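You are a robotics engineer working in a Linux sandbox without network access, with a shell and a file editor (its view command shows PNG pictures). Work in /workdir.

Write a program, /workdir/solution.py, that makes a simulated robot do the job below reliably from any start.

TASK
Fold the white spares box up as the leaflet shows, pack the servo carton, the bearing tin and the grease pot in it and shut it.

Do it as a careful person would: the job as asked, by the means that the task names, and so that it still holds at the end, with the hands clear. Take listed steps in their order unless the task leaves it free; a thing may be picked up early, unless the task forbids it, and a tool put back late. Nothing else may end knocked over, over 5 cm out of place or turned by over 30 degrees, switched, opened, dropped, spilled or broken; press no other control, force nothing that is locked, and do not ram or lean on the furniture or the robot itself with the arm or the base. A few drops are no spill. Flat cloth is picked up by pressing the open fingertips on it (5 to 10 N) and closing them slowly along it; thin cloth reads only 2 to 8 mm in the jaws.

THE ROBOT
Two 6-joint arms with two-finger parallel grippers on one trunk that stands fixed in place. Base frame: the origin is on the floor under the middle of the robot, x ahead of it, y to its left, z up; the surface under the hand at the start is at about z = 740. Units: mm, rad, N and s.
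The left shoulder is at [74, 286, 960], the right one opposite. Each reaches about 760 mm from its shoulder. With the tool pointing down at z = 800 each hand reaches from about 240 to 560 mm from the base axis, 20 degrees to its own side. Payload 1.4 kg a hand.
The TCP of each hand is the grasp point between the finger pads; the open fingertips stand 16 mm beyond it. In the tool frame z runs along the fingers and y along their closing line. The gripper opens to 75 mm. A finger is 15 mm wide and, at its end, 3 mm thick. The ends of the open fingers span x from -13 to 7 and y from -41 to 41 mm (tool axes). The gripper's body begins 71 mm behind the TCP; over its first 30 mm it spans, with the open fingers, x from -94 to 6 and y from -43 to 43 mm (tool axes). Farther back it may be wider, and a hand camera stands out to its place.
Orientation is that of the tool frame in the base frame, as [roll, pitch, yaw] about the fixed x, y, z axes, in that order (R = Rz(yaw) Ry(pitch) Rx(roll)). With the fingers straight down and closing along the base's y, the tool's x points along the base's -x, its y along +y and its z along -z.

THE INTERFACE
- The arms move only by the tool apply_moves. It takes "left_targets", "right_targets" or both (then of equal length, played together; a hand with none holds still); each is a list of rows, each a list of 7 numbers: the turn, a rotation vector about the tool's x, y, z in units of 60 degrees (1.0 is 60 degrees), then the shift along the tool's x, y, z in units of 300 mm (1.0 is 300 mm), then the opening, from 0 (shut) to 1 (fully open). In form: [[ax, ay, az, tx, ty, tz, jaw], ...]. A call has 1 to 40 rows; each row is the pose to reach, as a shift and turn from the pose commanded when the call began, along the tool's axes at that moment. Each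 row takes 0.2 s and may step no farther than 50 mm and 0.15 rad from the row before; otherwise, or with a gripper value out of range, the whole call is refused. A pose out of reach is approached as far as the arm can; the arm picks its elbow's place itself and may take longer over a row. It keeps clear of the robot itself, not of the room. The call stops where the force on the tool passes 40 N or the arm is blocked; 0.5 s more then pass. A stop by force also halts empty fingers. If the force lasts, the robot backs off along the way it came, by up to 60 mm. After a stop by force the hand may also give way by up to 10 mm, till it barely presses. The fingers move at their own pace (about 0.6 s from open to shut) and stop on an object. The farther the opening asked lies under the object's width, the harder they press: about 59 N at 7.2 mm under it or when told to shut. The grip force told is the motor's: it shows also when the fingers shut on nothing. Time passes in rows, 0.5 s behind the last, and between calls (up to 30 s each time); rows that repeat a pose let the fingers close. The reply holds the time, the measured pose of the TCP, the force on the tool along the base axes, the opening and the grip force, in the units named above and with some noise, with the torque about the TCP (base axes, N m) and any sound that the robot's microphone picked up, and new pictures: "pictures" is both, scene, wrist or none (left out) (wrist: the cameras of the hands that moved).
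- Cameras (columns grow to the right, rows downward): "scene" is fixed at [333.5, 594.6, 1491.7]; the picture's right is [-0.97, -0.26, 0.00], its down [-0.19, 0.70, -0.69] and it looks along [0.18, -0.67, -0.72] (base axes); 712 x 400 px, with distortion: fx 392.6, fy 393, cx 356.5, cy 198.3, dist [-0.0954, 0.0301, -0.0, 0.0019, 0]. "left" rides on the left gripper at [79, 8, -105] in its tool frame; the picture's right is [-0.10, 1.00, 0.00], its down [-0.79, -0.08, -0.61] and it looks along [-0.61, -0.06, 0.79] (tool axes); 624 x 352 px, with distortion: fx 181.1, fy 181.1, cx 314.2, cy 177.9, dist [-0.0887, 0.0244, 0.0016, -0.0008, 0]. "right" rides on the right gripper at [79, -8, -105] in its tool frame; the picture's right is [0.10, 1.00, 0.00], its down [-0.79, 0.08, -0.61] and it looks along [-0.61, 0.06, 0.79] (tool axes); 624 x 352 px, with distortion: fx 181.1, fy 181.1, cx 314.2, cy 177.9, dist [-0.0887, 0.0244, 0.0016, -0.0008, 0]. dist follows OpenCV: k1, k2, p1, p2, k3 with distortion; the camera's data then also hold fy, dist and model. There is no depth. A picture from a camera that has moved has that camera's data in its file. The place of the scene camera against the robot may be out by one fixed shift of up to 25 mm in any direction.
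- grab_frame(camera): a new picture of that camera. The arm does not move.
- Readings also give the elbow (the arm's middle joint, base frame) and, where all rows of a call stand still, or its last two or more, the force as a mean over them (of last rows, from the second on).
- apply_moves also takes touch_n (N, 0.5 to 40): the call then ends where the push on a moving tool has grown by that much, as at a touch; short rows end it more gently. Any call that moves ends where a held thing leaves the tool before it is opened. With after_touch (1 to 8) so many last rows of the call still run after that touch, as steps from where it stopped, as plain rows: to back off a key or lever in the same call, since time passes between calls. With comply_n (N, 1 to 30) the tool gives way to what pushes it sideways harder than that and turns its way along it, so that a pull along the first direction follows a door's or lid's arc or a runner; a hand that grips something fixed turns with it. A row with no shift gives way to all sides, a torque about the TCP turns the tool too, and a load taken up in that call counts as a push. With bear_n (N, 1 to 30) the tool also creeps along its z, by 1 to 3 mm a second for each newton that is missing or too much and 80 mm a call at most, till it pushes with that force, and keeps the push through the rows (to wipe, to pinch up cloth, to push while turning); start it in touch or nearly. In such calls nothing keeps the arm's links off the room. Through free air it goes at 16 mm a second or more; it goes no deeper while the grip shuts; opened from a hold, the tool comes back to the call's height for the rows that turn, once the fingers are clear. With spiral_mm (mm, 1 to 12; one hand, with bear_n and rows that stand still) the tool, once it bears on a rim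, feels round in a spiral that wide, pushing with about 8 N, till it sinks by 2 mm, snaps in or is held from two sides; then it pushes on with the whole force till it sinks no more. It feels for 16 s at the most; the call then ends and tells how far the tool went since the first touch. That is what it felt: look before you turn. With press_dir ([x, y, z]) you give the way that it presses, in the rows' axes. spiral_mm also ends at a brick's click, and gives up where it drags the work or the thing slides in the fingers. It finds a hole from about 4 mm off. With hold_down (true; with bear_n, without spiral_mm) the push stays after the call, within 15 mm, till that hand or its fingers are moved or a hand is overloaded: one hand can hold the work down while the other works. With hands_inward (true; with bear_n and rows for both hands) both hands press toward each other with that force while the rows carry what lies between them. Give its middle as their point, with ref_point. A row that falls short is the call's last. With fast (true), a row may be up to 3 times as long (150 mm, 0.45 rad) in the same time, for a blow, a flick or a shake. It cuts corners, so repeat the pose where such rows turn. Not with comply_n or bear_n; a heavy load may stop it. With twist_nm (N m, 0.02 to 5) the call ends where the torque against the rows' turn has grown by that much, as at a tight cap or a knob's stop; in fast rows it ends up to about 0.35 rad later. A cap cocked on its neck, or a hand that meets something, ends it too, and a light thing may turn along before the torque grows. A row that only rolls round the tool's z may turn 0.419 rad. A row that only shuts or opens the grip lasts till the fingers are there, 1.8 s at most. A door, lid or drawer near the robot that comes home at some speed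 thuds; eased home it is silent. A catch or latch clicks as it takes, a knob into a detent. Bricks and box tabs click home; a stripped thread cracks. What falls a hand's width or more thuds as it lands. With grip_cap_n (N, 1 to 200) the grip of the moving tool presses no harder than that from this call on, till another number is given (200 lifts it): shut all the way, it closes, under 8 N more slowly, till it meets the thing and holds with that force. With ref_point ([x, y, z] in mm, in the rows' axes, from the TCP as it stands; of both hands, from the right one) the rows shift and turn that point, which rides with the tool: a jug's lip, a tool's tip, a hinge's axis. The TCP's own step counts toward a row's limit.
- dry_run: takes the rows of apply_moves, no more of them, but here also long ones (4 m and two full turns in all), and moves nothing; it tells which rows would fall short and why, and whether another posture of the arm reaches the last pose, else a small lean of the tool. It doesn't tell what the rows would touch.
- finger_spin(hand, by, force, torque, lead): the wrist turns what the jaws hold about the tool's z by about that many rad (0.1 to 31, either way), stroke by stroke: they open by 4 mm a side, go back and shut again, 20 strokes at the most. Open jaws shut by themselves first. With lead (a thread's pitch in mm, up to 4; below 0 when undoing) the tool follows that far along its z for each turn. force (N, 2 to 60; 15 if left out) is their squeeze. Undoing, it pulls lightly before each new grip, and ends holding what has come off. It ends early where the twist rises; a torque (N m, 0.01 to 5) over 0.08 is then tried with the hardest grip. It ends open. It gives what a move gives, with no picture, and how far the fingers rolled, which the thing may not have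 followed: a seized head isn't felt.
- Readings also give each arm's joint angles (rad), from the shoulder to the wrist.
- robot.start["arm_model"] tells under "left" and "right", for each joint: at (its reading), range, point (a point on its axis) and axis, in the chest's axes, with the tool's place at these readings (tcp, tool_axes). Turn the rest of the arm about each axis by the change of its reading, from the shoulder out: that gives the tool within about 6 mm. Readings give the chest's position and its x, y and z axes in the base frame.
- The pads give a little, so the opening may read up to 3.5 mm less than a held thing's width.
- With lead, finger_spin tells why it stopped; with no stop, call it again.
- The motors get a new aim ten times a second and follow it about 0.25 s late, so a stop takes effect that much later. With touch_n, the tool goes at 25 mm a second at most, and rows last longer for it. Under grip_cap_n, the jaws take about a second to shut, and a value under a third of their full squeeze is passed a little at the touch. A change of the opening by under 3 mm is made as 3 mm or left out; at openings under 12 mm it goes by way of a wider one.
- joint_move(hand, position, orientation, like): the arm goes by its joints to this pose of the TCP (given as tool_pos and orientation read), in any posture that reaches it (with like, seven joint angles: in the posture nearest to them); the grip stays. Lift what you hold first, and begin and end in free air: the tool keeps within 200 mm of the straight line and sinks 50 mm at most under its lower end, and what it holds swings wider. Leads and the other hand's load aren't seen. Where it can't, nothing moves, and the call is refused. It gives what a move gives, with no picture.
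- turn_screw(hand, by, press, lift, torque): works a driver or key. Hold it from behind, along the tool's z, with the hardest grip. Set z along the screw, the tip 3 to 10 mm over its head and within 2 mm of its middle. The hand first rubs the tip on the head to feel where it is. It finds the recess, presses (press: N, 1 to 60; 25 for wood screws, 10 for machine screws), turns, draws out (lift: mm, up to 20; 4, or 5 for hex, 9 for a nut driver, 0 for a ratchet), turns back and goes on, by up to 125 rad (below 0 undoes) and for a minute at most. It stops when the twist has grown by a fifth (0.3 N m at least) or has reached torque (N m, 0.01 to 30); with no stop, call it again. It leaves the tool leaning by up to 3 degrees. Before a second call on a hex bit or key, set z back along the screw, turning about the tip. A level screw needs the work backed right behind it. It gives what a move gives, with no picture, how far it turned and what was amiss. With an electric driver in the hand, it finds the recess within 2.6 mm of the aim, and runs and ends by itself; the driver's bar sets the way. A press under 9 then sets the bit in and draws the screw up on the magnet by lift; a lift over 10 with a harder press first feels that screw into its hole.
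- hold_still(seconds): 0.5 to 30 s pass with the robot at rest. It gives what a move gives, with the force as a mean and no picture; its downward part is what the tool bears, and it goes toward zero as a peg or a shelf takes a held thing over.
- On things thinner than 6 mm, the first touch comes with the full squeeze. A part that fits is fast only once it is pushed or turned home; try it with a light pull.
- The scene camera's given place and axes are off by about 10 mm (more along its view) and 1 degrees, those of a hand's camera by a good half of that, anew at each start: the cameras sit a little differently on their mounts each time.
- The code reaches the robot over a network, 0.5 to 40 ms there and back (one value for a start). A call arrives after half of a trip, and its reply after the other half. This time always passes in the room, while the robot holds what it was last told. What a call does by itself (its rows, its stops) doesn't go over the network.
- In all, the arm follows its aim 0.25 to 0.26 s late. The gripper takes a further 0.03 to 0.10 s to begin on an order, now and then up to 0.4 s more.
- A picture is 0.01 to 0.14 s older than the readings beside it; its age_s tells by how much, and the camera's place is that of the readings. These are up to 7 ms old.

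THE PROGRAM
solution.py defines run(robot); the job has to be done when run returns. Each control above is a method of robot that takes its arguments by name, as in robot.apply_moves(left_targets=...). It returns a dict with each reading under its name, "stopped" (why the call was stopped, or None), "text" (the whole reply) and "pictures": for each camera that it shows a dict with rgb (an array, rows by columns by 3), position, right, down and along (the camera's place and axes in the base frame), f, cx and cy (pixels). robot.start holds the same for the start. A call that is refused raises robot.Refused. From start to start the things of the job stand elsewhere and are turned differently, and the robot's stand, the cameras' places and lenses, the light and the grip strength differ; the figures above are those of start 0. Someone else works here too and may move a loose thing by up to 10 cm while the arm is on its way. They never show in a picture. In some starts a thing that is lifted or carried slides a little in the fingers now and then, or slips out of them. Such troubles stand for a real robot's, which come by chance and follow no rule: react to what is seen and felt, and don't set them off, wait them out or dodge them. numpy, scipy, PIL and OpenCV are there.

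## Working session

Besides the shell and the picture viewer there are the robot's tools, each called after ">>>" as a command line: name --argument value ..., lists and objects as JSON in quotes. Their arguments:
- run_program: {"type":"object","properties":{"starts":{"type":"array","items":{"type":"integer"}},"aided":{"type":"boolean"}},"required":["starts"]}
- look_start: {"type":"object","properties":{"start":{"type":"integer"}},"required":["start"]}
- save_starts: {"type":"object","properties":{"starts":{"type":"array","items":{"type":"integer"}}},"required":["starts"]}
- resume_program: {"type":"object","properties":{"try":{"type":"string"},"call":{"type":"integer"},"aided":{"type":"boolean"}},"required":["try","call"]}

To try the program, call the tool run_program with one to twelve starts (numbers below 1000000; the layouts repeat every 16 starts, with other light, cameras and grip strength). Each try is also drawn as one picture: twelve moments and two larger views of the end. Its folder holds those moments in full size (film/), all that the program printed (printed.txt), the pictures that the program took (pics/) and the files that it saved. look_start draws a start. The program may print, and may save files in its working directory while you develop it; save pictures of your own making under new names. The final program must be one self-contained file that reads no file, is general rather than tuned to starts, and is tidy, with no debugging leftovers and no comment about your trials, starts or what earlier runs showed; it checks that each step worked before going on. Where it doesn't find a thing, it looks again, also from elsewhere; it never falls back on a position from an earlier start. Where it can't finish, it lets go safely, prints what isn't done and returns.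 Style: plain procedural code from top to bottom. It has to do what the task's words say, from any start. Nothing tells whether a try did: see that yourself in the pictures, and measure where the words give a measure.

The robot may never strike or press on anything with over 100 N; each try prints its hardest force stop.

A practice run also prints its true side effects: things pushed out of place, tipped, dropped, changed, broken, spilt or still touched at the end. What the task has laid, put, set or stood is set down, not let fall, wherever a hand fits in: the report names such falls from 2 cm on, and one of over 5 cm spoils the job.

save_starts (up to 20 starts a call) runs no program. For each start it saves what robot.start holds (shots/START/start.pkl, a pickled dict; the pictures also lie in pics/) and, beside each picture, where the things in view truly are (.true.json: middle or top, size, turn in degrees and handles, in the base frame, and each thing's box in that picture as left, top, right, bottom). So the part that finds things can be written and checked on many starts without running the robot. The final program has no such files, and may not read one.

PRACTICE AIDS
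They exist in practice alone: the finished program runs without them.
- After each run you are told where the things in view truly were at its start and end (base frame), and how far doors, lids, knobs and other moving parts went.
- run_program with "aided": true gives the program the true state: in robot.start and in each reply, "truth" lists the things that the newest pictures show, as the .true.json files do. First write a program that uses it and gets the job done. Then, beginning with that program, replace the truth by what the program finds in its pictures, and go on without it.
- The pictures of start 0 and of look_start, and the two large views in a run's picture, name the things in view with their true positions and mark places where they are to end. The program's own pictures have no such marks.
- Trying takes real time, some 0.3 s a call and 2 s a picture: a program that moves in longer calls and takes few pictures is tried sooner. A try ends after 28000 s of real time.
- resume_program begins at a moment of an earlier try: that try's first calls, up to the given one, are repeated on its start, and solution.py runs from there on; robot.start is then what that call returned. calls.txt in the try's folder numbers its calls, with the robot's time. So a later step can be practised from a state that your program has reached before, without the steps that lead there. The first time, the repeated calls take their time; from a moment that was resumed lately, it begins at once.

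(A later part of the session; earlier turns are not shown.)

View /workdir/pics/pack.png

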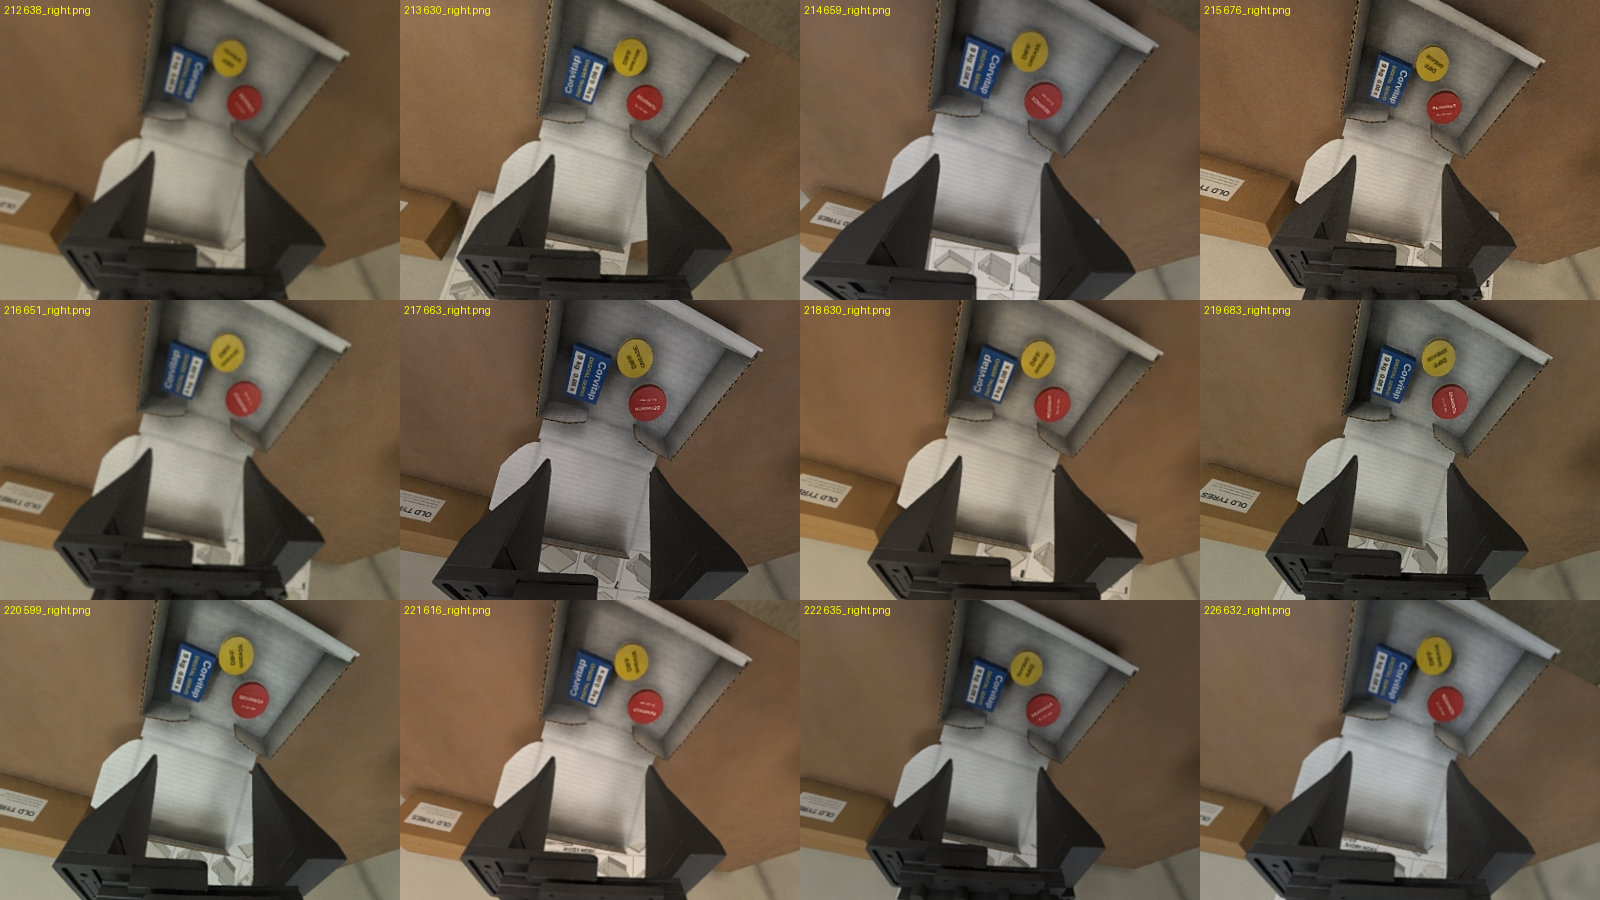

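View /workdir/pics/end.png

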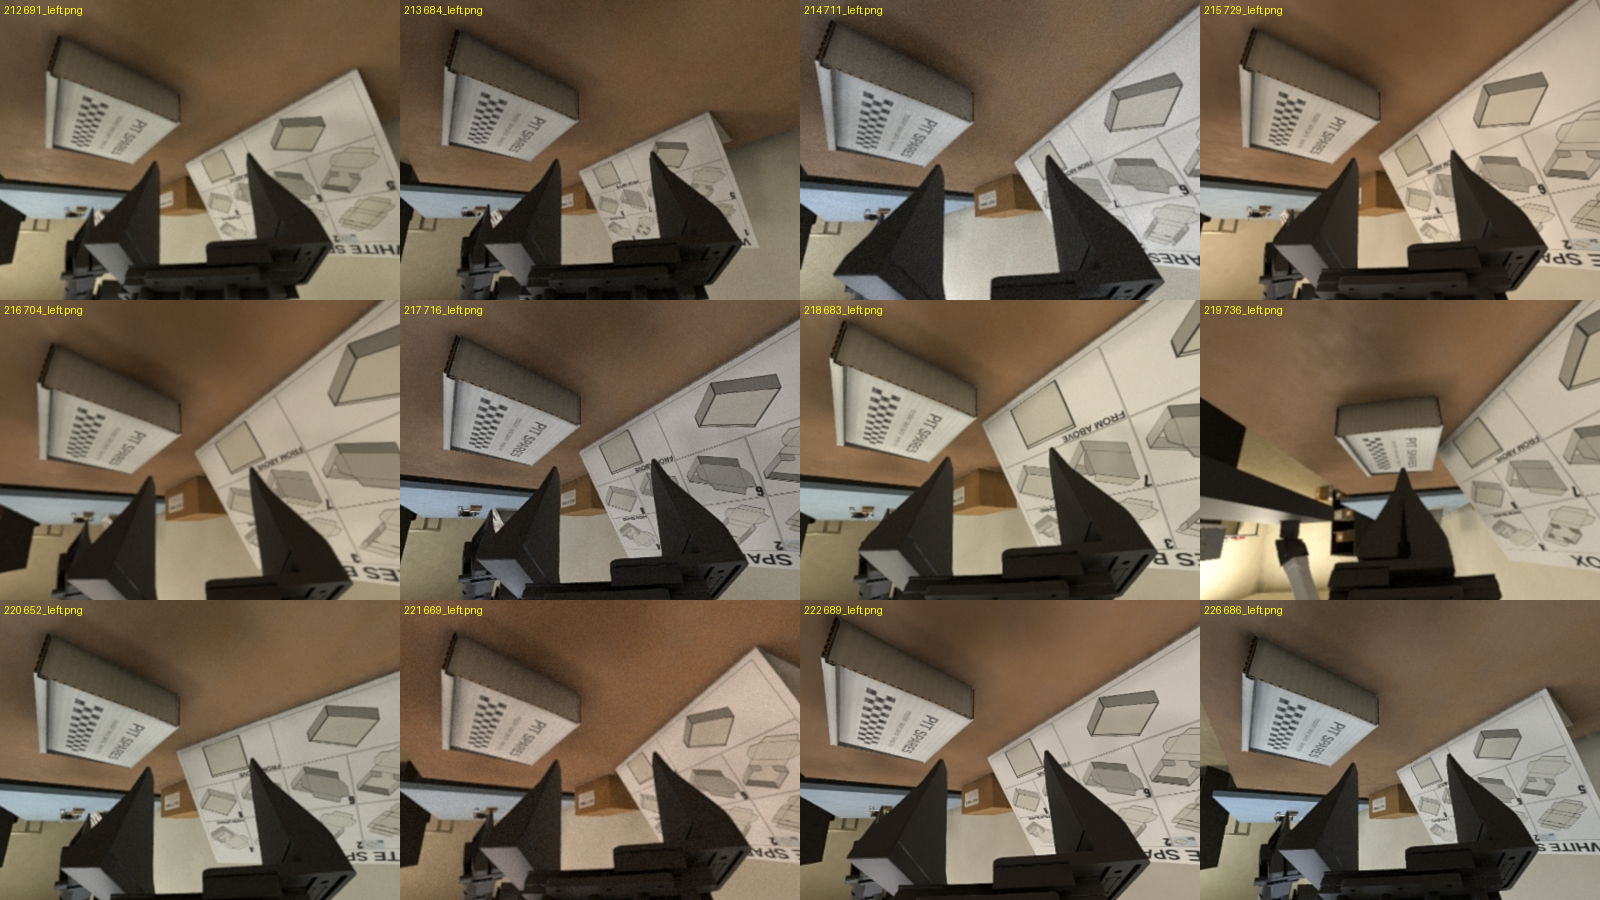

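>>> run_program --starts '[206,210,223,224,225,227,243,235,230,242,231,259]' --aided false

```text
start 206: the program ran to its end; ended at 1082 s after 667 calls; force stops 0; side effects: none; picture: runs/081_start206/film.png
truly, at the start (base frame, mm): white spares box middle [424.0, 61.0, 741.0], turned 8.0 degrees; servo carton middle [335.0, -195.0, 750.0], turned 60.0 degrees; white spares box inside top [424.0, 63.0, 743.0], turned 8.0 degrees; bearing tin middle [350.0, -319.0, 749.0], turned 143.0 degrees; grease pot middle [445.0, -208.0, 750.0], turned 8.0 degrees; white spares box left side middle [308.0, 45.0, 741.0], turned to 0.0 degrees (shut 90.0, open 0.0); white spares box left back ear middle [295.0, 143.0, 741.0], turned to 0.0 degrees (shut 90.0, open 0.0); white spares box back wall middle [410.0, 160.0, 741.0], turned to -0.0 degrees (shut 90.0, open 0.0); white spares box left lid wing middle [291.0, 242.0, 741.0], turned to 0.0 degrees (shut 90.0, open 0.0); white spares box left front ear middle [322.0, -54.0, 741.0], turned to -0.0 degrees (shut 90.0, open 0.0); white spares box lid middle [397.0, 253.0, 741.0], turned to 0.0 degrees (shut 90.0, open 0.0); white spares box front wall middle [438.0, -38.0, 741.0], turned to -0.0 degrees (shut 90.0, open 0.0); white spares box inner wall middle [446.0, -94.0, 741.0], turned to -0.0 degrees (shut 90.0, open 0.0); white spares box wall top middle [442.0, -66.0, 741.0], turned to -0.0 degrees (shut 90.0, open 0.0); white spares box right side middle [540.0, 77.0, 741.0], turned to 0.0 degrees (shut 90.0, open 0.0); white spares box right back ear middle [526.0, 176.0, 741.0], turned to 0.0 degrees (shut 90.0, open 0.0)
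truly, at the end (base frame, mm): white spares box right side middle [423.0, -115.0, 767.0], turned to 90.0 degrees (shut 90.0, open 0.0); white spares box left side middle [444.0, 67.0, 767.0], turned to 90.0 degrees (shut 90.0, open 0.0); white spares box wall top middle [363.0, -16.0, 793.0], turned to 83.1 degrees (shut 90.0, open 0.0); white spares box inner wall middle [367.0, -16.0, 768.0], turned to 96.1 degrees (shut 90.0, open 0.0); white spares box front wall middle [360.0, -16.0, 767.0], turned to 89.5 degrees (shut 90.0, open 0.0); white spares box lid middle [438.0, -24.0, 789.0], turned to 92.5 degrees (shut 90.0, open 0.0); white spares box back wall middle [507.0, -32.0, 767.0], turned to 90.7 degrees (shut 90.0, open 0.0)
truly, parts that move: white spares box left side turns from 90 (shut) to 0 (open) degrees: 0 at the start, 0 to 139.2 on the way, 90 at the end; white spares box left back ear turns from 90 (shut) to 0 (open) degrees: 0 at the start, -9.5 to 172 on the way, 97.3 at the end; white spares box back wall turns from 90 (shut) to 0 (open) degrees: -0 at the start, -0.1 to 90.7 on the way, 90.7 at the end; white spares box left lid wing turns from 90 (shut) to 0 (open) degrees: 0 at the start, 0 to 93.6 on the way, 88 at the end; white spares box left front ear turns from 90 (shut) to 0 (open) degrees: -0 at the start, -9.5 to 148.5 on the way, 89.6 at the end; white spares box lid turns from 90 (shut) to 0 (open) degrees: 0 at the start, -0.2 to 92.5 on the way, 92.5 at the end; white spares box front wall turns from 90 (shut) to 0 (open) degrees: -0 at the start, -0.2 to 91.2 on the way, 89.5 at the end; white spares box inner wall turns from 90 (shut) to 0 (open) degrees: -0 at the start, -0 to 107.7 on the way, 96.1 at the end
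While trying to pack the parts: a move ended early: stopped in row 10 (right hand): the held thing left the tool; the commanded pose is now the measured one
While trying to pack the parts: the fingers did not get the bearing tin
The box is folded, packed and shut.

start 210: the program ran to its end; ended at 1056 s after 646 calls; force stops 0; side effects: none; picture: runs/081_start210/film.png
truly, at the start (base frame, mm): white spares box middle [468.0, 12.0, 741.0], turned -21.0 degrees; servo carton middle [484.0, -246.0, 750.0], turned -7.0 degrees; white spares box inside top [468.0, 13.0, 743.0], turned -21.0 degrees; bearing tin middle [387.0, -313.0, 749.0], turned 52.0 degrees; grease pot middle [383.0, -173.0, 750.0], turned -117.0 degrees; white spares box left side middle [358.0, 53.0, 741.0], turned to 0.0 degrees (shut 90.0, open 0.0); white spares box left front ear middle [323.0, -41.0, 741.0], turned to -0.0 degrees (shut 90.0, open 0.0); white spares box left back ear middle [393.0, 146.0, 741.0], turned to 0.0 degrees (shut 90.0, open 0.0); white spares box front wall middle [433.0, -82.0, 741.0], turned to -0.0 degrees (shut 90.0, open 0.0); white spares box wall top middle [423.0, -109.0, 741.0], turned to -0.0 degrees (shut 90.0, open 0.0); white spares box inner wall middle [413.0, -135.0, 741.0], turned to -0.0 degrees (shut 90.0, open 0.0); white spares box back wall middle [503.0, 105.0, 741.0], turned to -0.0 degrees (shut 90.0, open 0.0); white spares box left lid wing middle [438.0, 234.0, 741.0], turned to 0.0 degrees (shut 90.0, open 0.0); white spares box lid middle [536.0, 194.0, 741.0], turned to 0.0 degrees (shut 90.0, open 0.0); white spares box right side middle [578.0, -29.0, 741.0], turned to 0.0 degrees (shut 90.0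, open 0.0); white spares box right front ear middle [542.0, -123.0, 741.0], turned to -0.0 degrees (shut 90.0, open 0.0)
truly, at the end (base frame, mm): white spares box middle [443.0, -18.0, 741.0], turned -93.0 degrees; white spares box right side middle [439.0, -110.0, 767.0], turned to 89.8 degrees (shut 90.0, open 0.0); white spares box left side middle [448.0, 73.0, 767.0], turned to 89.8 degrees (shut 90.0, open 0.0); white spares box left lid wing middle [450.0, 69.0, 769.0], turned to 87.9 degrees (shut 90.0, open 0.0); white spares box wall top middle [372.0, -15.0, 793.0], turned to 79.8 degrees (shut 90.0, open 0.0); white spares box inner wall middle [376.0, -15.0, 769.0], turned to 99.2 degrees (shut 90.0, open 0.0); white spares box front wall middle [369.0, -14.0, 767.0], turned to 89.5 degrees (shut 90.0, open 0.0); white spares box lid flap middle [384.0, -15.0, 764.0], turned to 100.9 degrees (shut 90.0, open 0.0); white spares box lid middle [448.0, -19.0, 789.0], turned to 92.6 degrees (shut 90.0, open 0.0); white spares box back wall middle [517.0, -22.0, 767.0], turned to 90.6 degrees (shut 90.0, open 0.0)
truly, parts that move: white spares box left side turns from 90 (shut) to 0 (open) degrees: 0 at the start, 0 to 136.6 on the way, 89.8 at the end; white spares box left front ear turns from 90 (shut) to 0 (open) degrees: -0 at the start, -4.2 to 149.7 on the way, 89.6 at the end; white spares box left back ear turns from 90 (shut) to 0 (open) degrees: 0 at the start, -4.2 to 172 on the way, 94 at the end; white spares box front wall turns from 90 (shut) to 0 (open) degrees: -0 at the start, -0.2 to 91.6 on the way, 89.5 at the end; white spares box wall top turns from 90 (shut) to 0 (open) degrees: -0 at the start, -0.1 to 92.9 on the way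, 79.8 at the end; white spares box inner wall turns from 90 (shut) to 0 (open) degrees: -0 at the start, -0 to 107.4 on the way, 99.2 at the end; white spares box back wall turns from 90 (shut) to 0 (open) degrees: -0 at the start, -0.2 to 90.6 on the way, 90.6 at the end; white spares box left lid wing turns from 90 (shut) to 0 (open) degrees: 0 at the start, -0.3 to 89.2 on the way, 87.9 at the end
The box is folded, packed and shut.

start 223: the program ran to its end; ended at 1059 s after 648 calls; force stops 0; side effects: none; picture: runs/081_start223/film.png
truly, at the start (base frame, mm): white spares box middle [308.0, 181.0, 741.0], turned 18.0 degrees; servo carton middle [425.0, -84.0, 750.0], turned 88.0 degrees; white spares box inside top [307.0, 183.0, 743.0], turned 18.0 degrees; bearing tin middle [365.0, -207.0, 749.0], turned 128.0 degrees; grease pot middle [451.0, -208.0, 750.0], turned 78.0 degrees; white spares box front wall middle [338.0, 86.0, 741.0], turned to -0.0 degrees (shut 90.0, open 0.0); white spares box wall top middle [347.0, 59.0, 741.0], turned to -0.0 degrees (shut 90.0, open 0.0); white spares box inner wall middle [356.0, 32.0, 741.0], turned to -0.0 degrees (shut 90.0, open 0.0); white spares box left front ear middle [227.0, 50.0, 741.0], turned to -0.0 degrees (shut 90.0, open 0.0); white spares box left side middle [196.0, 145.0, 741.0], turned to 0.0 degrees (shut 90.0, open 0.0); white spares box right front ear middle [450.0, 122.0, 741.0], turned to -0.0 degrees (shut 90.0, open 0.0); white spares box right side middle [419.0, 217.0, 741.0], turned to 0.0 degrees (shut 90.0, open 0.0); white spares box back wall middle [277.0, 276.0, 741.0], turned to -0.0 degrees (shut 90.0, open 0.0); white spares box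 left back ear middle [166.0, 239.0, 741.0], turned to 0.0 degrees (shut 90.0, open 0.0); white spares box right back ear middle [388.0, 311.0, 741.0], turned to 0.0 degrees (shut 90.0, open 0.0); white spares box lid middle [248.0, 366.0, 741.0], turned to -0.0 degrees (shut 90.0, open 0.0)
truly, at the end (base frame, mm): white spares box middle [433.0, -15.0, 741.0], turned -93.0 degrees; white spares box right side middle [429.0, -106.0, 767.0], turned to 90.1 degrees (shut 90.0, open 0.0); white spares box left side middle [437.0, 76.0, 767.0], turned to 90.1 degrees (shut 90.0, open 0.0); white spares box left front ear middle [365.0, 50.0, 767.0], turned to 89.6 degrees (shut 90.0, open 0.0); white spares box wall top middle [362.0, -12.0, 793.0], turned to 83.1 degrees (shut 90.0, open 0.0); leaflet middle [649.0, 170.0, 873.0], turned -92.0 degrees; white spares box front wall middle [359.0, -12.0, 767.0], turned to 89.5 degrees (shut 90.0, open 0.0); white spares box inner wall middle [366.0, -12.0, 768.0], turned to 96.0 degrees (shut 90.0, open 0.0); white spares box lid middle [438.0, -15.0, 789.0], turned to 92.5 degrees (shut 90.0, open 0.0); white spares box back wall middle [507.0, -18.0, 767.0], turned to 90.7 degrees (shut 90.0, open 0.0)
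truly, parts that move: white spares box front wall turns from 90 (shut) to 0 (open) degrees: -0 at the start, -0.2 to 91.2 on the way, 89.5 at the end; white spares box wall top turns from 90 (shut) to 0 (open) degrees: -0 at the start, -0.1 to 97.1 on the way, 83.1 at the end; white spares box inner wall turns from 90 (shut) to 0 (open) degrees: -0 at the start, -0 to 109.5 on the way, 96 at the end; white spares box left front ear turns from 90 (shut) to 0 (open) degrees: -0 at the start, -10.2 to 147.9 on the way, 89.6 at the end; white spares box left side turns from 90 (shut) to 0 (open) degrees: 0 at the start, 0 to 139.5 on the way, 90.1 at the end; white spares box right front ear turns from 90 (shut) to 0 (open) degrees: -0 at the start, -8 to 146.2 on the way, 89.6 at the end; white spares box right side turns from 90 (shut) to 0 (open) degrees: 0 at the start, 0 to 138.5 on the way, 90.1 at the end; white spares box back wall turns from 90 (shut) to 0 (open) degrees: -0 at the start, -0.1 to 90.7 on the way, 90.7 at the end
While trying to move the bearing tin aside: the fingers did not get the bearing tin
The box is folded, packed and shut.

start 224: the program ran to its end; ended at 1000 s after 613 calls; force stops 0; side effects: none; picture: runs/081_start224/film.png
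truly, at the start (base frame, mm): white spares box middle [419.0, -33.0, 741.0], turned 28.0 degrees; servo carton middle [520.0, -328.0, 750.0], turned 93.0 degrees; white spares box inside top [418.0, -32.0, 743.0], turned 28.0 degrees; bearing tin middle [435.0, -282.0, 749.0], turned -64.0 degrees; grease pot middle [580.0, -243.0, 750.0], turned -107.0 degrees; white spares box left back ear middle [269.0, -2.0, 741.0], turned to 0.0 degrees (shut 90.0, open 0.0); white spares box left front ear middle [364.0, -177.0, 741.0], turned to -0.0 degrees (shut 90.0, open 0.0); white spares box left lid wing middle [232.0, 90.0, 741.0], turned to 0.0 degrees (shut 90.0, open 0.0); white spares box back wall middle [372.0, 55.0, 741.0], turned to -0.0 degrees (shut 90.0, open 0.0); white spares box left side middle [316.0, -89.0, 741.0], turned to 0.0 degrees (shut 90.0, open 0.0); white spares box lid middle [327.0, 138.0, 741.0], turned to -0.0 degrees (shut 90.0, open 0.0); white spares box inner wall middle [494.0, -171.0, 741.0], turned to -0.0 degrees (shut 90.0, open 0.0); white spares box wall top middle [480.0, -146.0, 741.0], turned to -0.0 degrees (shut 90.0, open 0.0); white spares box lid flap middle [284.0, 217.0, 741.0], turned to 0.0 degrees (shut 90.0, open 0.0); white spares box front wall middle [467.0, -121.0, 741.0], turned to -0.0 degrees (shut 90.0, open 0.0); white spares box right back ear middle [475.0, 110.0, 741.0], turned to 0.0 degrees (shut 90.0, open 0.0)
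truly, at the end (base frame, mm): white spares box middle [438.0, -26.0, 741.0], turned -95.0 degrees; white spares box right side middle [430.0, -117.0, 767.0], turned to 90.0 degrees (shut 90.0, open 0.0); white spares box left side middle [445.0, 65.0, 767.0], turned to 90.0 degrees (shut 90.0, open 0.0); white spares box left front ear middle [372.0, 42.0, 767.0], turned to 89.6 degrees (shut 90.0, open 0.0); white spares box wall top middle [367.0, -20.0, 793.0], turned to 81.9 degrees (shut 90.0, open 0.0); white spares box front wall middle [364.0, -20.0, 767.0], turned to 89.5 degrees (shut 90.0, open 0.0); white spares box inner wall middle [371.0, -21.0, 768.0], turned to 97.2 degrees (shut 90.0, open 0.0); white spares box lid flap middle [378.0, -21.0, 765.0], turned to 99.1 degrees (shut 90.0, open 0.0); white spares box lid middle [442.0, -26.0, 789.0], turned to 92.3 degrees (shut 90.0, open 0.0); white spares box back wall middle [511.0, -32.0, 767.0], turned to 90.7 degrees (shut 90.0, open 0.0)
truly, parts that move: white spares box left back ear turns from 90 (shut) to 0 (open) degrees: 0 at the start, -13.4 to 172 on the way, 99.3 at the end; white spares box left front ear turns from 90 (shut) to 0 (open) degrees: -0 at the start, -13.4 to 144.8 on the way, 89.6 at the end; white spares box left lid wing turns from 90 (shut) to 0 (open) degrees: 0 at the start, -0.2 to 92.3 on the way, 88 at the end; white spares box back wall turns from 90 (shut) to 0 (open) degrees: -0 at the start, -0.2 to 90.7 on the way, 90.7 at the end; white spares box left side turns from 90 (shut) to 0 (open) degrees: 0 at the start, 0 to 141.1 on the way, 90 at the end; white spares box lid turns from 90 (shut) to 0 (open) degrees: -0 at the start, -0.5 to 92.3 on the way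, 92.3 at the end; white spares box inner wall turns from 90 (shut) to 0 (open) degrees: -0 at the start, -0 to 109.3 on the way, 97.2 at the end; white spares box wall top turns from 90 (shut) to 0 (open) degrees: -0 at the start, -0.1 to 97.9 on the way, 81.9 at the end
The box is folded, packed and shut.

start 225: the program ran to its end; ended at 1070 s after 652 calls; force stops 0; side effects: none; picture: runs/081_start225/film.png
truly, at the start (base frame, mm): white spares box middle [431.0, 132.0, 741.0], turned 1.0 degrees; servo carton middle [405.0, -156.0, 750.0], turned 145.0 degrees; white spares box inside top [431.0, 134.0, 743.0], turned 1.0 degrees; bearing tin middle [570.0, -155.0, 749.0], turned 97.0 degrees; grease pot middle [615.0, -75.0, 750.0], turned -112.0 degrees; white spares box left side middle [314.0, 129.0, 741.0], turned to -0.0 degrees (shut 90.0, open 0.0); white spares box left back ear middle [311.0, 228.0, 741.0], turned to 0.0 degrees (shut 90.0, open 0.0); white spares box left front ear middle [316.0, 29.0, 741.0], turned to -0.0 degrees (shut 90.0, open 0.0); white spares box back wall middle [428.0, 232.0, 741.0], turned to -0.0 degrees (shut 90.0, open 0.0); white spares box left lid wing middle [319.0, 327.0, 741.0], turned to 0.0 degrees (shut 90.0, open 0.0); white spares box front wall middle [433.0, 32.0, 741.0], turned to -0.0 degrees (shut 90.0, open 0.0); white spares box wall top middle [434.0, 3.0, 741.0], turned to -0.0 degrees (shut 90.0, open 0.0); white spares box lid middle [426.0, 326.0, 741.0], turned to -0.0 degrees (shut 90.0, open 0.0); white spares box inner wall middle [435.0, -25.0, 741.0], turned to -0.0 degrees (shut 90.0, open 0.0); white spares box right side middle [548.0, 135.0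, 741.0], turned to 0.0 degrees (shut 90.0, open 0.0); white spares box right back ear middle [545.0, 234.0, 741.0], turned to 0.0 degrees (shut 90.0, open 0.0)
truly, at the end (base frame, mm): white spares box middle [440.0, -1.0, 741.0], turned -92.0 degrees; white spares box right side middle [437.0, -93.0, 767.0], turned to 89.9 degrees (shut 90.0, open 0.0); white spares box left side middle [443.0, 90.0, 767.0], turned to 90.0 degrees (shut 90.0, open 0.0); white spares box wall top middle [369.0, 1.0, 793.0], turned to 78.8 degrees (shut 90.0, open 0.0); white spares box inner wall middle [373.0, 1.0, 769.0], turned to 100.2 degrees (shut 90.0, open 0.0); white spares box front wall middle [365.0, 1.0, 767.0], turned to 89.6 degrees (shut 90.0, open 0.0); white spares box lid flap middle [381.0, 1.0, 764.0], turned to 101.8 degrees (shut 90.0, open 0.0); white spares box lid middle [444.0, -1.0, 789.0], turned to 92.5 degrees (shut 90.0, open 0.0); white spares box back wall middle [513.0, -4.0, 767.0], turned to 90.7 degrees (shut 90.0, open 0.0)
truly, parts that move: white spares box left side turns from 90 (shut) to 0 (open) degrees: -0 at the start, -0 to 138.1 on the way, 90 at the end; white spares box left back ear turns from 90 (shut) to 0 (open) degrees: 0 at the start, -7.1 to 172 on the way, 97.2 at the end; white spares box left front ear turns from 90 (shut) to 0 (open) degrees: -0 at the start, -7.2 to 145.9 on the way, 89.6 at the end; white spares box back wall turns from 90 (shut) to 0 (open) degrees: -0 at the start, -0.2 to 90.7 on the way, 90.7 at the end; white spares box left lid wing turns from 90 (shut) to 0 (open) degrees: 0 at the start, 0 to 90.9 on the way, 88 at the end; white spares box front wall turns from 90 (shut) to 0 (open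) degrees: -0 at the start, -0.3 to 91.3 on the way, 89.6 at the end; white spares box wall top turns from 90 (shut) to 0 (open) degrees: -0 at the start, -0.1 to 90.9 on the way, 78.8 at the end; white spares box lid turns from 90 (shut) to 0 (open) degrees: -0 at the start, -0.1 to 92.5 on the way, 92.5 at the end
The box is folded, packed and shut.

start 227: the program ran to its end; ended at 1024 s after 623 calls; force stops 0; side effects: none; picture: runs/081_start227/film.png
truly, at the start (base frame, mm): white spares box middle [337.0, 188.0, 741.0], turned -174.0 degrees; servo carton middle [273.0, -190.0, 750.0], turned -175.0 degrees; white spares box inside top [337.0, 186.0, 743.0], turned -174.0 degrees; bearing tin middle [467.0, -204.0, 749.0], turned 70.0 degrees; grease pot middle [190.0, -85.0, 750.0], turned 11.0 degrees; white spares box back wall middle [348.0, 89.0, 741.0], turned to -0.0 degrees (shut 90.0, open 0.0); white spares box left side middle [453.0, 201.0, 741.0], turned to 0.0 degrees (shut 90.0, open 0.0); white spares box front wall middle [325.0, 287.0, 741.0], turned to -0.0 degrees (shut 90.0, open 0.0); white spares box left back ear middle [464.0, 103.0, 741.0], turned to 0.0 degrees (shut 90.0, open 0.0); white spares box right side middle [220.0, 175.0, 741.0], turned to 0.0 degrees (shut 90.0, open 0.0); white spares box lid flap middle [369.0, -94.0, 741.0], turned to 0.0 degrees (shut 90.0, open 0.0); white spares box wall top middle [322.0, 316.0, 741.0], turned to -0.0 degrees (shut 90.0, open 0.0); white spares box left front ear middle [442.0, 301.0, 741.0], turned to -0.0 degrees (shut 90.0, open 0.0); white spares box right back ear middle [231.0, 76.0, 741.0], turned to 0.0 degrees (shut 90.0, open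 0.0); white spares box inner wall middle [319.0, 344.0, 741.0], turned to -0.0 degrees (shut 90.0, open 0.0); white spares box right lid wing middle [253.0, -20.0, 741.0], turned to 0.0 degrees (shut 90.0, open 0.0)
truly, at the end (base frame, mm): white spares box left side middle [454.0, 102.0, 767.0], turned to 89.9 degrees (shut 90.0, open 0.0); white spares box right side middle [454.0, -81.0, 767.0], turned to 89.9 degrees (shut 90.0, open 0.0); white spares box wall top middle [383.0, 10.0, 793.0], turned to 81.2 degrees (shut 90.0, open 0.0); white spares box front wall middle [380.0, 10.0, 767.0], turned to 89.5 degrees (shut 90.0, open 0.0); white spares box inner wall middle [387.0, 10.0, 768.0], turned to 97.9 degrees (shut 90.0, open 0.0); white spares box lid middle [459.0, 10.0, 789.0], turned to 92.4 degrees (shut 90.0, open 0.0); taped cardboard box middle [716.0, -320.0, 800.0], turned -92.0 degrees; leaflet middle [659.0, 110.0, 873.0], turned -87.0 degrees; white spares box back wall middle [528.0, 10.0, 767.0], turned to 90.7 degrees (shut 90.0, open 0.0)
truly, parts that move: white spares box back wall turns from 90 (shut) to 0 (open) degrees: -0 at the start, -0.1 to 90.7 on the way, 90.7 at the end; white spares box left side turns from 90 (shut) to 0 (open) degrees: 0 at the start, 0 to 138.4 on the way, 89.9 at the end; white spares box front wall turns from 90 (shut) to 0 (open) degrees: -0 at the start, -0.3 to 91.2 on the way, 89.5 at the end; white spares box left back ear turns from 90 (shut) to 0 (open) degrees: 0 at the start, -7.9 to 172 on the way, 97.4 at the end; white spares box right side turns from 90 (shut) to 0 (open) degrees: 0 at the start, 0 to 141 on the way, 89.9 at the end; white spares box lid flap turns from 90 (shut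) to 0 (open) degrees: 0 at the start, 0 to 168.5 on the way, 99.5 at the end; white spares box wall top turns from 90 (shut) to 0 (open) degrees: -0 at the start, -0.1 to 97.6 on the way, 81.2 at the end; white spares box left front ear turns from 90 (shut) to 0 (open) degrees: -0 at the start, -7.9 to 142.6 on the way, 89.6 at the end
The box is folded, packed and shut.

start 243: the program ran to its end; ended at 1049 s after 630 calls; force stops 0; side effects: none; picture: runs/081_start243/film.png
truly, at the start (base frame, mm): white spares box middle [337.0, 188.0, 741.0], turned -174.0 degrees; servo carton middle [273.0, -190.0, 750.0], turned -175.0 degrees; white spares box inside top [337.0, 186.0, 743.0], turned -174.0 degrees; bearing tin middle [467.0, -204.0, 749.0], turned 70.0 degrees; grease pot middle [190.0, -85.0, 750.0], turned 11.0 degrees; white spares box back wall middle [348.0, 89.0, 741.0], turned to -0.0 degrees (shut 90.0, open 0.0); white spares box lid flap middle [369.0, -94.0, 741.0], turned to 0.0 degrees (shut 90.0, open 0.0); white spares box right back ear middle [231.0, 76.0, 741.0], turned to 0.0 degrees (shut 90.0, open 0.0); white spares box right side middle [220.0, 175.0, 741.0], turned to 0.0 degrees (shut 90.0, open 0.0); white spares box right lid wing middle [253.0, -20.0, 741.0], turned to 0.0 degrees (shut 90.0, open 0.0); white spares box lid middle [358.0, -5.0, 741.0], turned to 0.0 degrees (shut 90.0, open 0.0); white spares box left back ear middle [464.0, 103.0, 741.0], turned to 0.0 degrees (shut 90.0, open 0.0); white spares box left side middle [453.0, 201.0, 741.0], turned to 0.0 degrees (shut 90.0, open 0.0); white spares box front wall middle [325.0, 287.0, 741.0], turned to -0.0 degrees (shut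 90.0, open 0.0); white spares box right front ear middle [209.0, 274.0, 741.0], turned to -0.0 degrees (shut 90.0, open 0.0); white spares box wall top middle [322.0, 316.0, 741.0], turned to -0.0 degrees (shut 90.0, open 0.0)
truly, at the end (base frame, mm): white spares box left side middle [442.0, 94.0, 767.0], turned to 89.9 degrees (shut 90.0, open 0.0); white spares box right side middle [436.0, -89.0, 767.0], turned to 89.9 degrees (shut 90.0, open 0.0); white spares box wall top middle [368.0, 5.0, 793.0], turned to 82.1 degrees (shut 90.0, open 0.0); white spares box front wall middle [365.0, 5.0, 767.0], turned to 89.5 degrees (shut 90.0, open 0.0); white spares box inner wall middle [372.0, 5.0, 768.0], turned to 97.0 degrees (shut 90.0, open 0.0); leaflet middle [635.0, 114.0, 873.0], turned -91.0 degrees; white spares box lid middle [443.0, 3.0, 789.0], turned to 92.4 degrees (shut 90.0, open 0.0); taped cardboard box middle [710.0, -320.0, 800.0], turned -94.0 degrees; white spares box back wall middle [513.0, 0.0, 767.0], turned to 90.7 degrees (shut 90.0, open 0.0)
truly, parts that move: white spares box back wall turns from 90 (shut) to 0 (open) degrees: -0 at the start, -0.1 to 90.7 on the way, 90.7 at the end; white spares box lid flap turns from 90 (shut) to 0 (open) degrees: 0 at the start, 0 to 166.9 on the way, 99.7 at the end; white spares box right back ear turns from 90 (shut) to 0 (open) degrees: 0 at the start, -16.4 to 172 on the way, 96.9 at the end; white spares box right side turns from 90 (shut) to 0 (open) degrees: 0 at the start, 0 to 142.1 on the way, 89.9 at the end; white spares box right lid wing turns from 90 (shut) to 0 (open) degrees: 0 at the start, 0 to 93.4 on the way, 88 at the end; white spares box lid turns from 90 (shut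) to 0 (open) degrees: 0 at the start, -0.1 to 92.4 on the way, 92.4 at the end; white spares box left back ear turns from 90 (shut) to 0 (open) degrees: 0 at the start, -6.8 to 172 on the way, 96.9 at the end; white spares box left side turns from 90 (shut) to 0 (open) degrees: 0 at the start, 0 to 137.9 on the way, 89.9 at the end
The box is folded, packed and shut.

start 235: the program ran to its end; ended at 1053 s after 644 calls; force stops 0; side effects: none; picture: runs/081_start235/film.png
truly, at the start (base frame, mm): white spares box middle [417.0, 243.0, 741.0], turned 165.0 degrees; servo carton middle [337.0, -155.0, 750.0], turned 55.0 degrees; white spares box inside top [416.0, 242.0, 743.0], turned 165.0 degrees; bearing tin middle [254.0, -87.0, 749.0], turned 87.0 degrees; grease pot middle [475.0, -170.0, 750.0], turned -22.0 degrees; white spares box right back ear middle [278.0, 178.0, 741.0], turned to 0.0 degrees (shut 90.0, open 0.0); white spares box right side middle [304.0, 274.0, 741.0], turned to 0.0 degrees (shut 90.0, open 0.0); white spares box back wall middle [390.0, 147.0, 741.0], turned to -0.0 degrees (shut 90.0, open 0.0); white spares box right lid wing middle [262.0, 81.0, 741.0], turned to 0.0 degrees (shut 90.0, open 0.0); white spares box right front ear middle [330.0, 371.0, 741.0], turned to -0.0 degrees (shut 90.0, open 0.0); white spares box lid middle [366.0, 56.0, 741.0], turned to 0.0 degrees (shut 90.0, open 0.0); white spares box front wall middle [443.0, 340.0, 741.0], turned to -0.0 degrees (shut 90.0, open 0.0); white spares box left back ear middle [504.0, 117.0, 741.0], turned to 0.0 degrees (shut 90.0, open 0.0); white spares box wall top middle [450.0, 368.0, 741.0], turned to -0.0 degrees (shut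 90.0, open 0.0); white spares box left side middle [530.0, 213.0, 741.0], turned to 0.0 degrees (shut 90.0, open 0.0); white spares box inner wall middle [458.0, 395.0, 741.0], turned to -0.0 degrees (shut 90.0, open 0.0)
truly, at the end (base frame, mm): white spares box left side middle [458.0, 109.0, 767.0], turned to 90.0 degrees (shut 90.0, open 0.0); white spares box right side middle [461.0, -74.0, 767.0], turned to 90.0 degrees (shut 90.0, open 0.0); white spares box wall top middle [389.0, 16.0, 793.0], turned to 82.8 degrees (shut 90.0, open 0.0); white spares box front wall middle [385.0, 16.0, 767.0], turned to 89.5 degrees (shut 90.0, open 0.0); white spares box inner wall middle [392.0, 16.0, 768.0], turned to 96.3 degrees (shut 90.0, open 0.0); white spares box lid middle [464.0, 17.0, 789.0], turned to 92.3 degrees (shut 90.0, open 0.0); white spares box back wall middle [533.0, 19.0, 767.0], turned to 90.7 degrees (shut 90.0, open 0.0); leaflet middle [709.0, 102.0, 873.0], turned -108.0 degrees
truly, parts that move: white spares box right back ear turns from 90 (shut) to 0 (open) degrees: 0 at the start, -10.7 to 172 on the way, 99.1 at the end; white spares box right side turns from 90 (shut) to 0 (open) degrees: 0 at the start, 0 to 139.8 on the way, 90 at the end; white spares box back wall turns from 90 (shut) to 0 (open) degrees: -0 at the start, -0.1 to 90.7 on the way, 90.7 at the end; white spares box right lid wing turns from 90 (shut) to 0 (open) degrees: 0 at the start, 0 to 95.7 on the way, 88 at the end; white spares box right front ear turns from 90 (shut) to 0 (open) degrees: -0 at the start, -10.8 to 148.4 on the way, 89.6 at the end; white spares box lid turns from 90 (shut) to 0 (open) degrees: 0 at the start, -1.8 to 92.3 on the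 way, 92.3 at the end; white spares box front wall turns from 90 (shut) to 0 (open) degrees: -0 at the start, -0.6 to 91.2 on the way, 89.5 at the end; white spares box left back ear turns from 90 (shut) to 0 (open) degrees: 0 at the start, -6 to 172 on the way, 98.8 at the end
The box is folded, packed and shut.

start 230: the program ran to its end; ended at 1119 s after 649 calls; force stops 2, the hardest at 40 N; side effects: none; picture: runs/081_start230/film.png
truly, at the start (base frame, mm): white spares box middle [469.0, 227.0, 741.0], turned 27.0 degrees; servo carton middle [378.0, -34.0, 750.0], turned 97.0 degrees; white spares box inside top [469.0, 229.0, 743.0], turned 27.0 degrees; bearing tin middle [579.0, -124.0, 749.0], turned -90.0 degrees; grease pot middle [514.0, -204.0, 750.0], turned -162.0 degrees; white spares box left side middle [365.0, 175.0, 741.0], turned to 0.0 degrees (shut 90.0, open 0.0); white spares box left front ear middle [410.0, 85.0, 741.0], turned to -0.0 degrees (shut 90.0, open 0.0); white spares box left back ear middle [320.0, 264.0, 741.0], turned to 0.0 degrees (shut 90.0, open 0.0); white spares box front wall middle [514.0, 138.0, 741.0], turned to -0.0 degrees (shut 90.0, open 0.0); white spares box back wall middle [425.0, 316.0, 741.0], turned to -0.0 degrees (shut 90.0, open 0.0); white spares box left lid wing middle [286.0, 356.0, 741.0], turned to 0.0 degrees (shut 90.0, open 0.0); white spares box wall top middle [527.0, 112.0, 741.0], turned to -0.0 degrees (shut 90.0, open 0.0); white spares box inner wall middle [540.0, 87.0, 741.0], turned to -0.0 degrees (shut 90.0, open 0.0); white spares box lid middle [382.0, 401.0, 741.0], turned to 0.0 degrees (shut 90.0, open 0.0); white spares box right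 side middle [574.0, 280.0, 741.0], turned to 0.0 degrees (shut 90.0, open 0.0); white spares box right front ear middle [619.0, 190.0, 741.0], turned to -0.0 degrees (shut 90.0, open 0.0)
truly, at the end (base frame, mm): white spares box middle [439.0, -3.0, 741.0], turned -91.0 degrees; white spares box right side middle [437.0, -94.0, 767.0], turned to 89.9 degrees (shut 90.0, open 0.0); white spares box left side middle [441.0, 89.0, 767.0], turned to 89.9 degrees (shut 90.0, open 0.0); white spares box left lid wing middle [443.0, 85.0, 769.0], turned to 88.0 degrees (shut 90.0, open 0.0); white spares box wall top middle [368.0, -1.0, 793.0], turned to 81.7 degrees (shut 90.0, open 0.0); white spares box front wall middle [364.0, -1.0, 767.0], turned to 89.5 degrees (shut 90.0, open 0.0); white spares box inner wall middle [372.0, -1.0, 768.0], turned to 97.4 degrees (shut 90.0, open 0.0); white spares box lid flap middle [379.0, -1.0, 765.0], turned to 99.7 degrees (shut 90.0, open 0.0); white spares box lid middle [443.0, -3.0, 789.0], turned to 92.4 degrees (shut 90.0, open 0.0); white spares box back wall middle [513.0, -5.0, 767.0], turned to 90.7 degrees (shut 90.0, open 0.0)
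truly, parts that move: white spares box left side turns from 90 (shut) to 0 (open) degrees: 0 at the start, 0 to 138.1 on the way, 89.9 at the end; white spares box left front ear turns from 90 (shut) to 0 (open) degrees: -0 at the start, -7.2 to 147.8 on the way, 89.6 at the end; white spares box left back ear turns from 90 (shut) to 0 (open) degrees: 0 at the start, -7.1 to 172 on the way, 96.9 at the end; white spares box front wall turns from 90 (shut) to 0 (open) degrees: -0 at the start, -0.2 to 90.5 on the way, 89.5 at the end; white spares box back wall turns from 90 (shut) to 0 (open) degrees: -0 at the start, -0.1 to 90.7 on the way, 90.7 at the end; white spares box left lid wing turns from 90 (shut) to 0 (open) degrees: 0 at the start, -0.1 to 91.8 on the way, 88 at the end; white spares box wall top turns from 90 (shut) to 0 (open) degrees: -0 at the start, -0.1 to 97.2 on the way, 81.7 at the end; white spares box inner wall turns from 90 (shut) to 0 (open) degrees: -0 at the start, -0 to 108.4 on the way, 97.4 at the end
While trying to move the bearing tin aside: the fingers did not get the bearing tin
While trying to fold up side wall -1: a move ended early: stopped in row 4 (right hand): the force on the tool passed its limit at 40 N (the readings are from after the stop); the commanded pose is now the measured one
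While trying to lift the edge of the front: a move ended early: stopped in row 9 (right hand): the force on the tool passed its limit at 40 N (the readings are from after the stop); the commanded pose is now the measured one
The box is folded, packed and shut.

start 242: the program ran to its end; ended at 1028 s after 631 calls; force stops 0; side effects: none; picture: runs/081_start242/film.png
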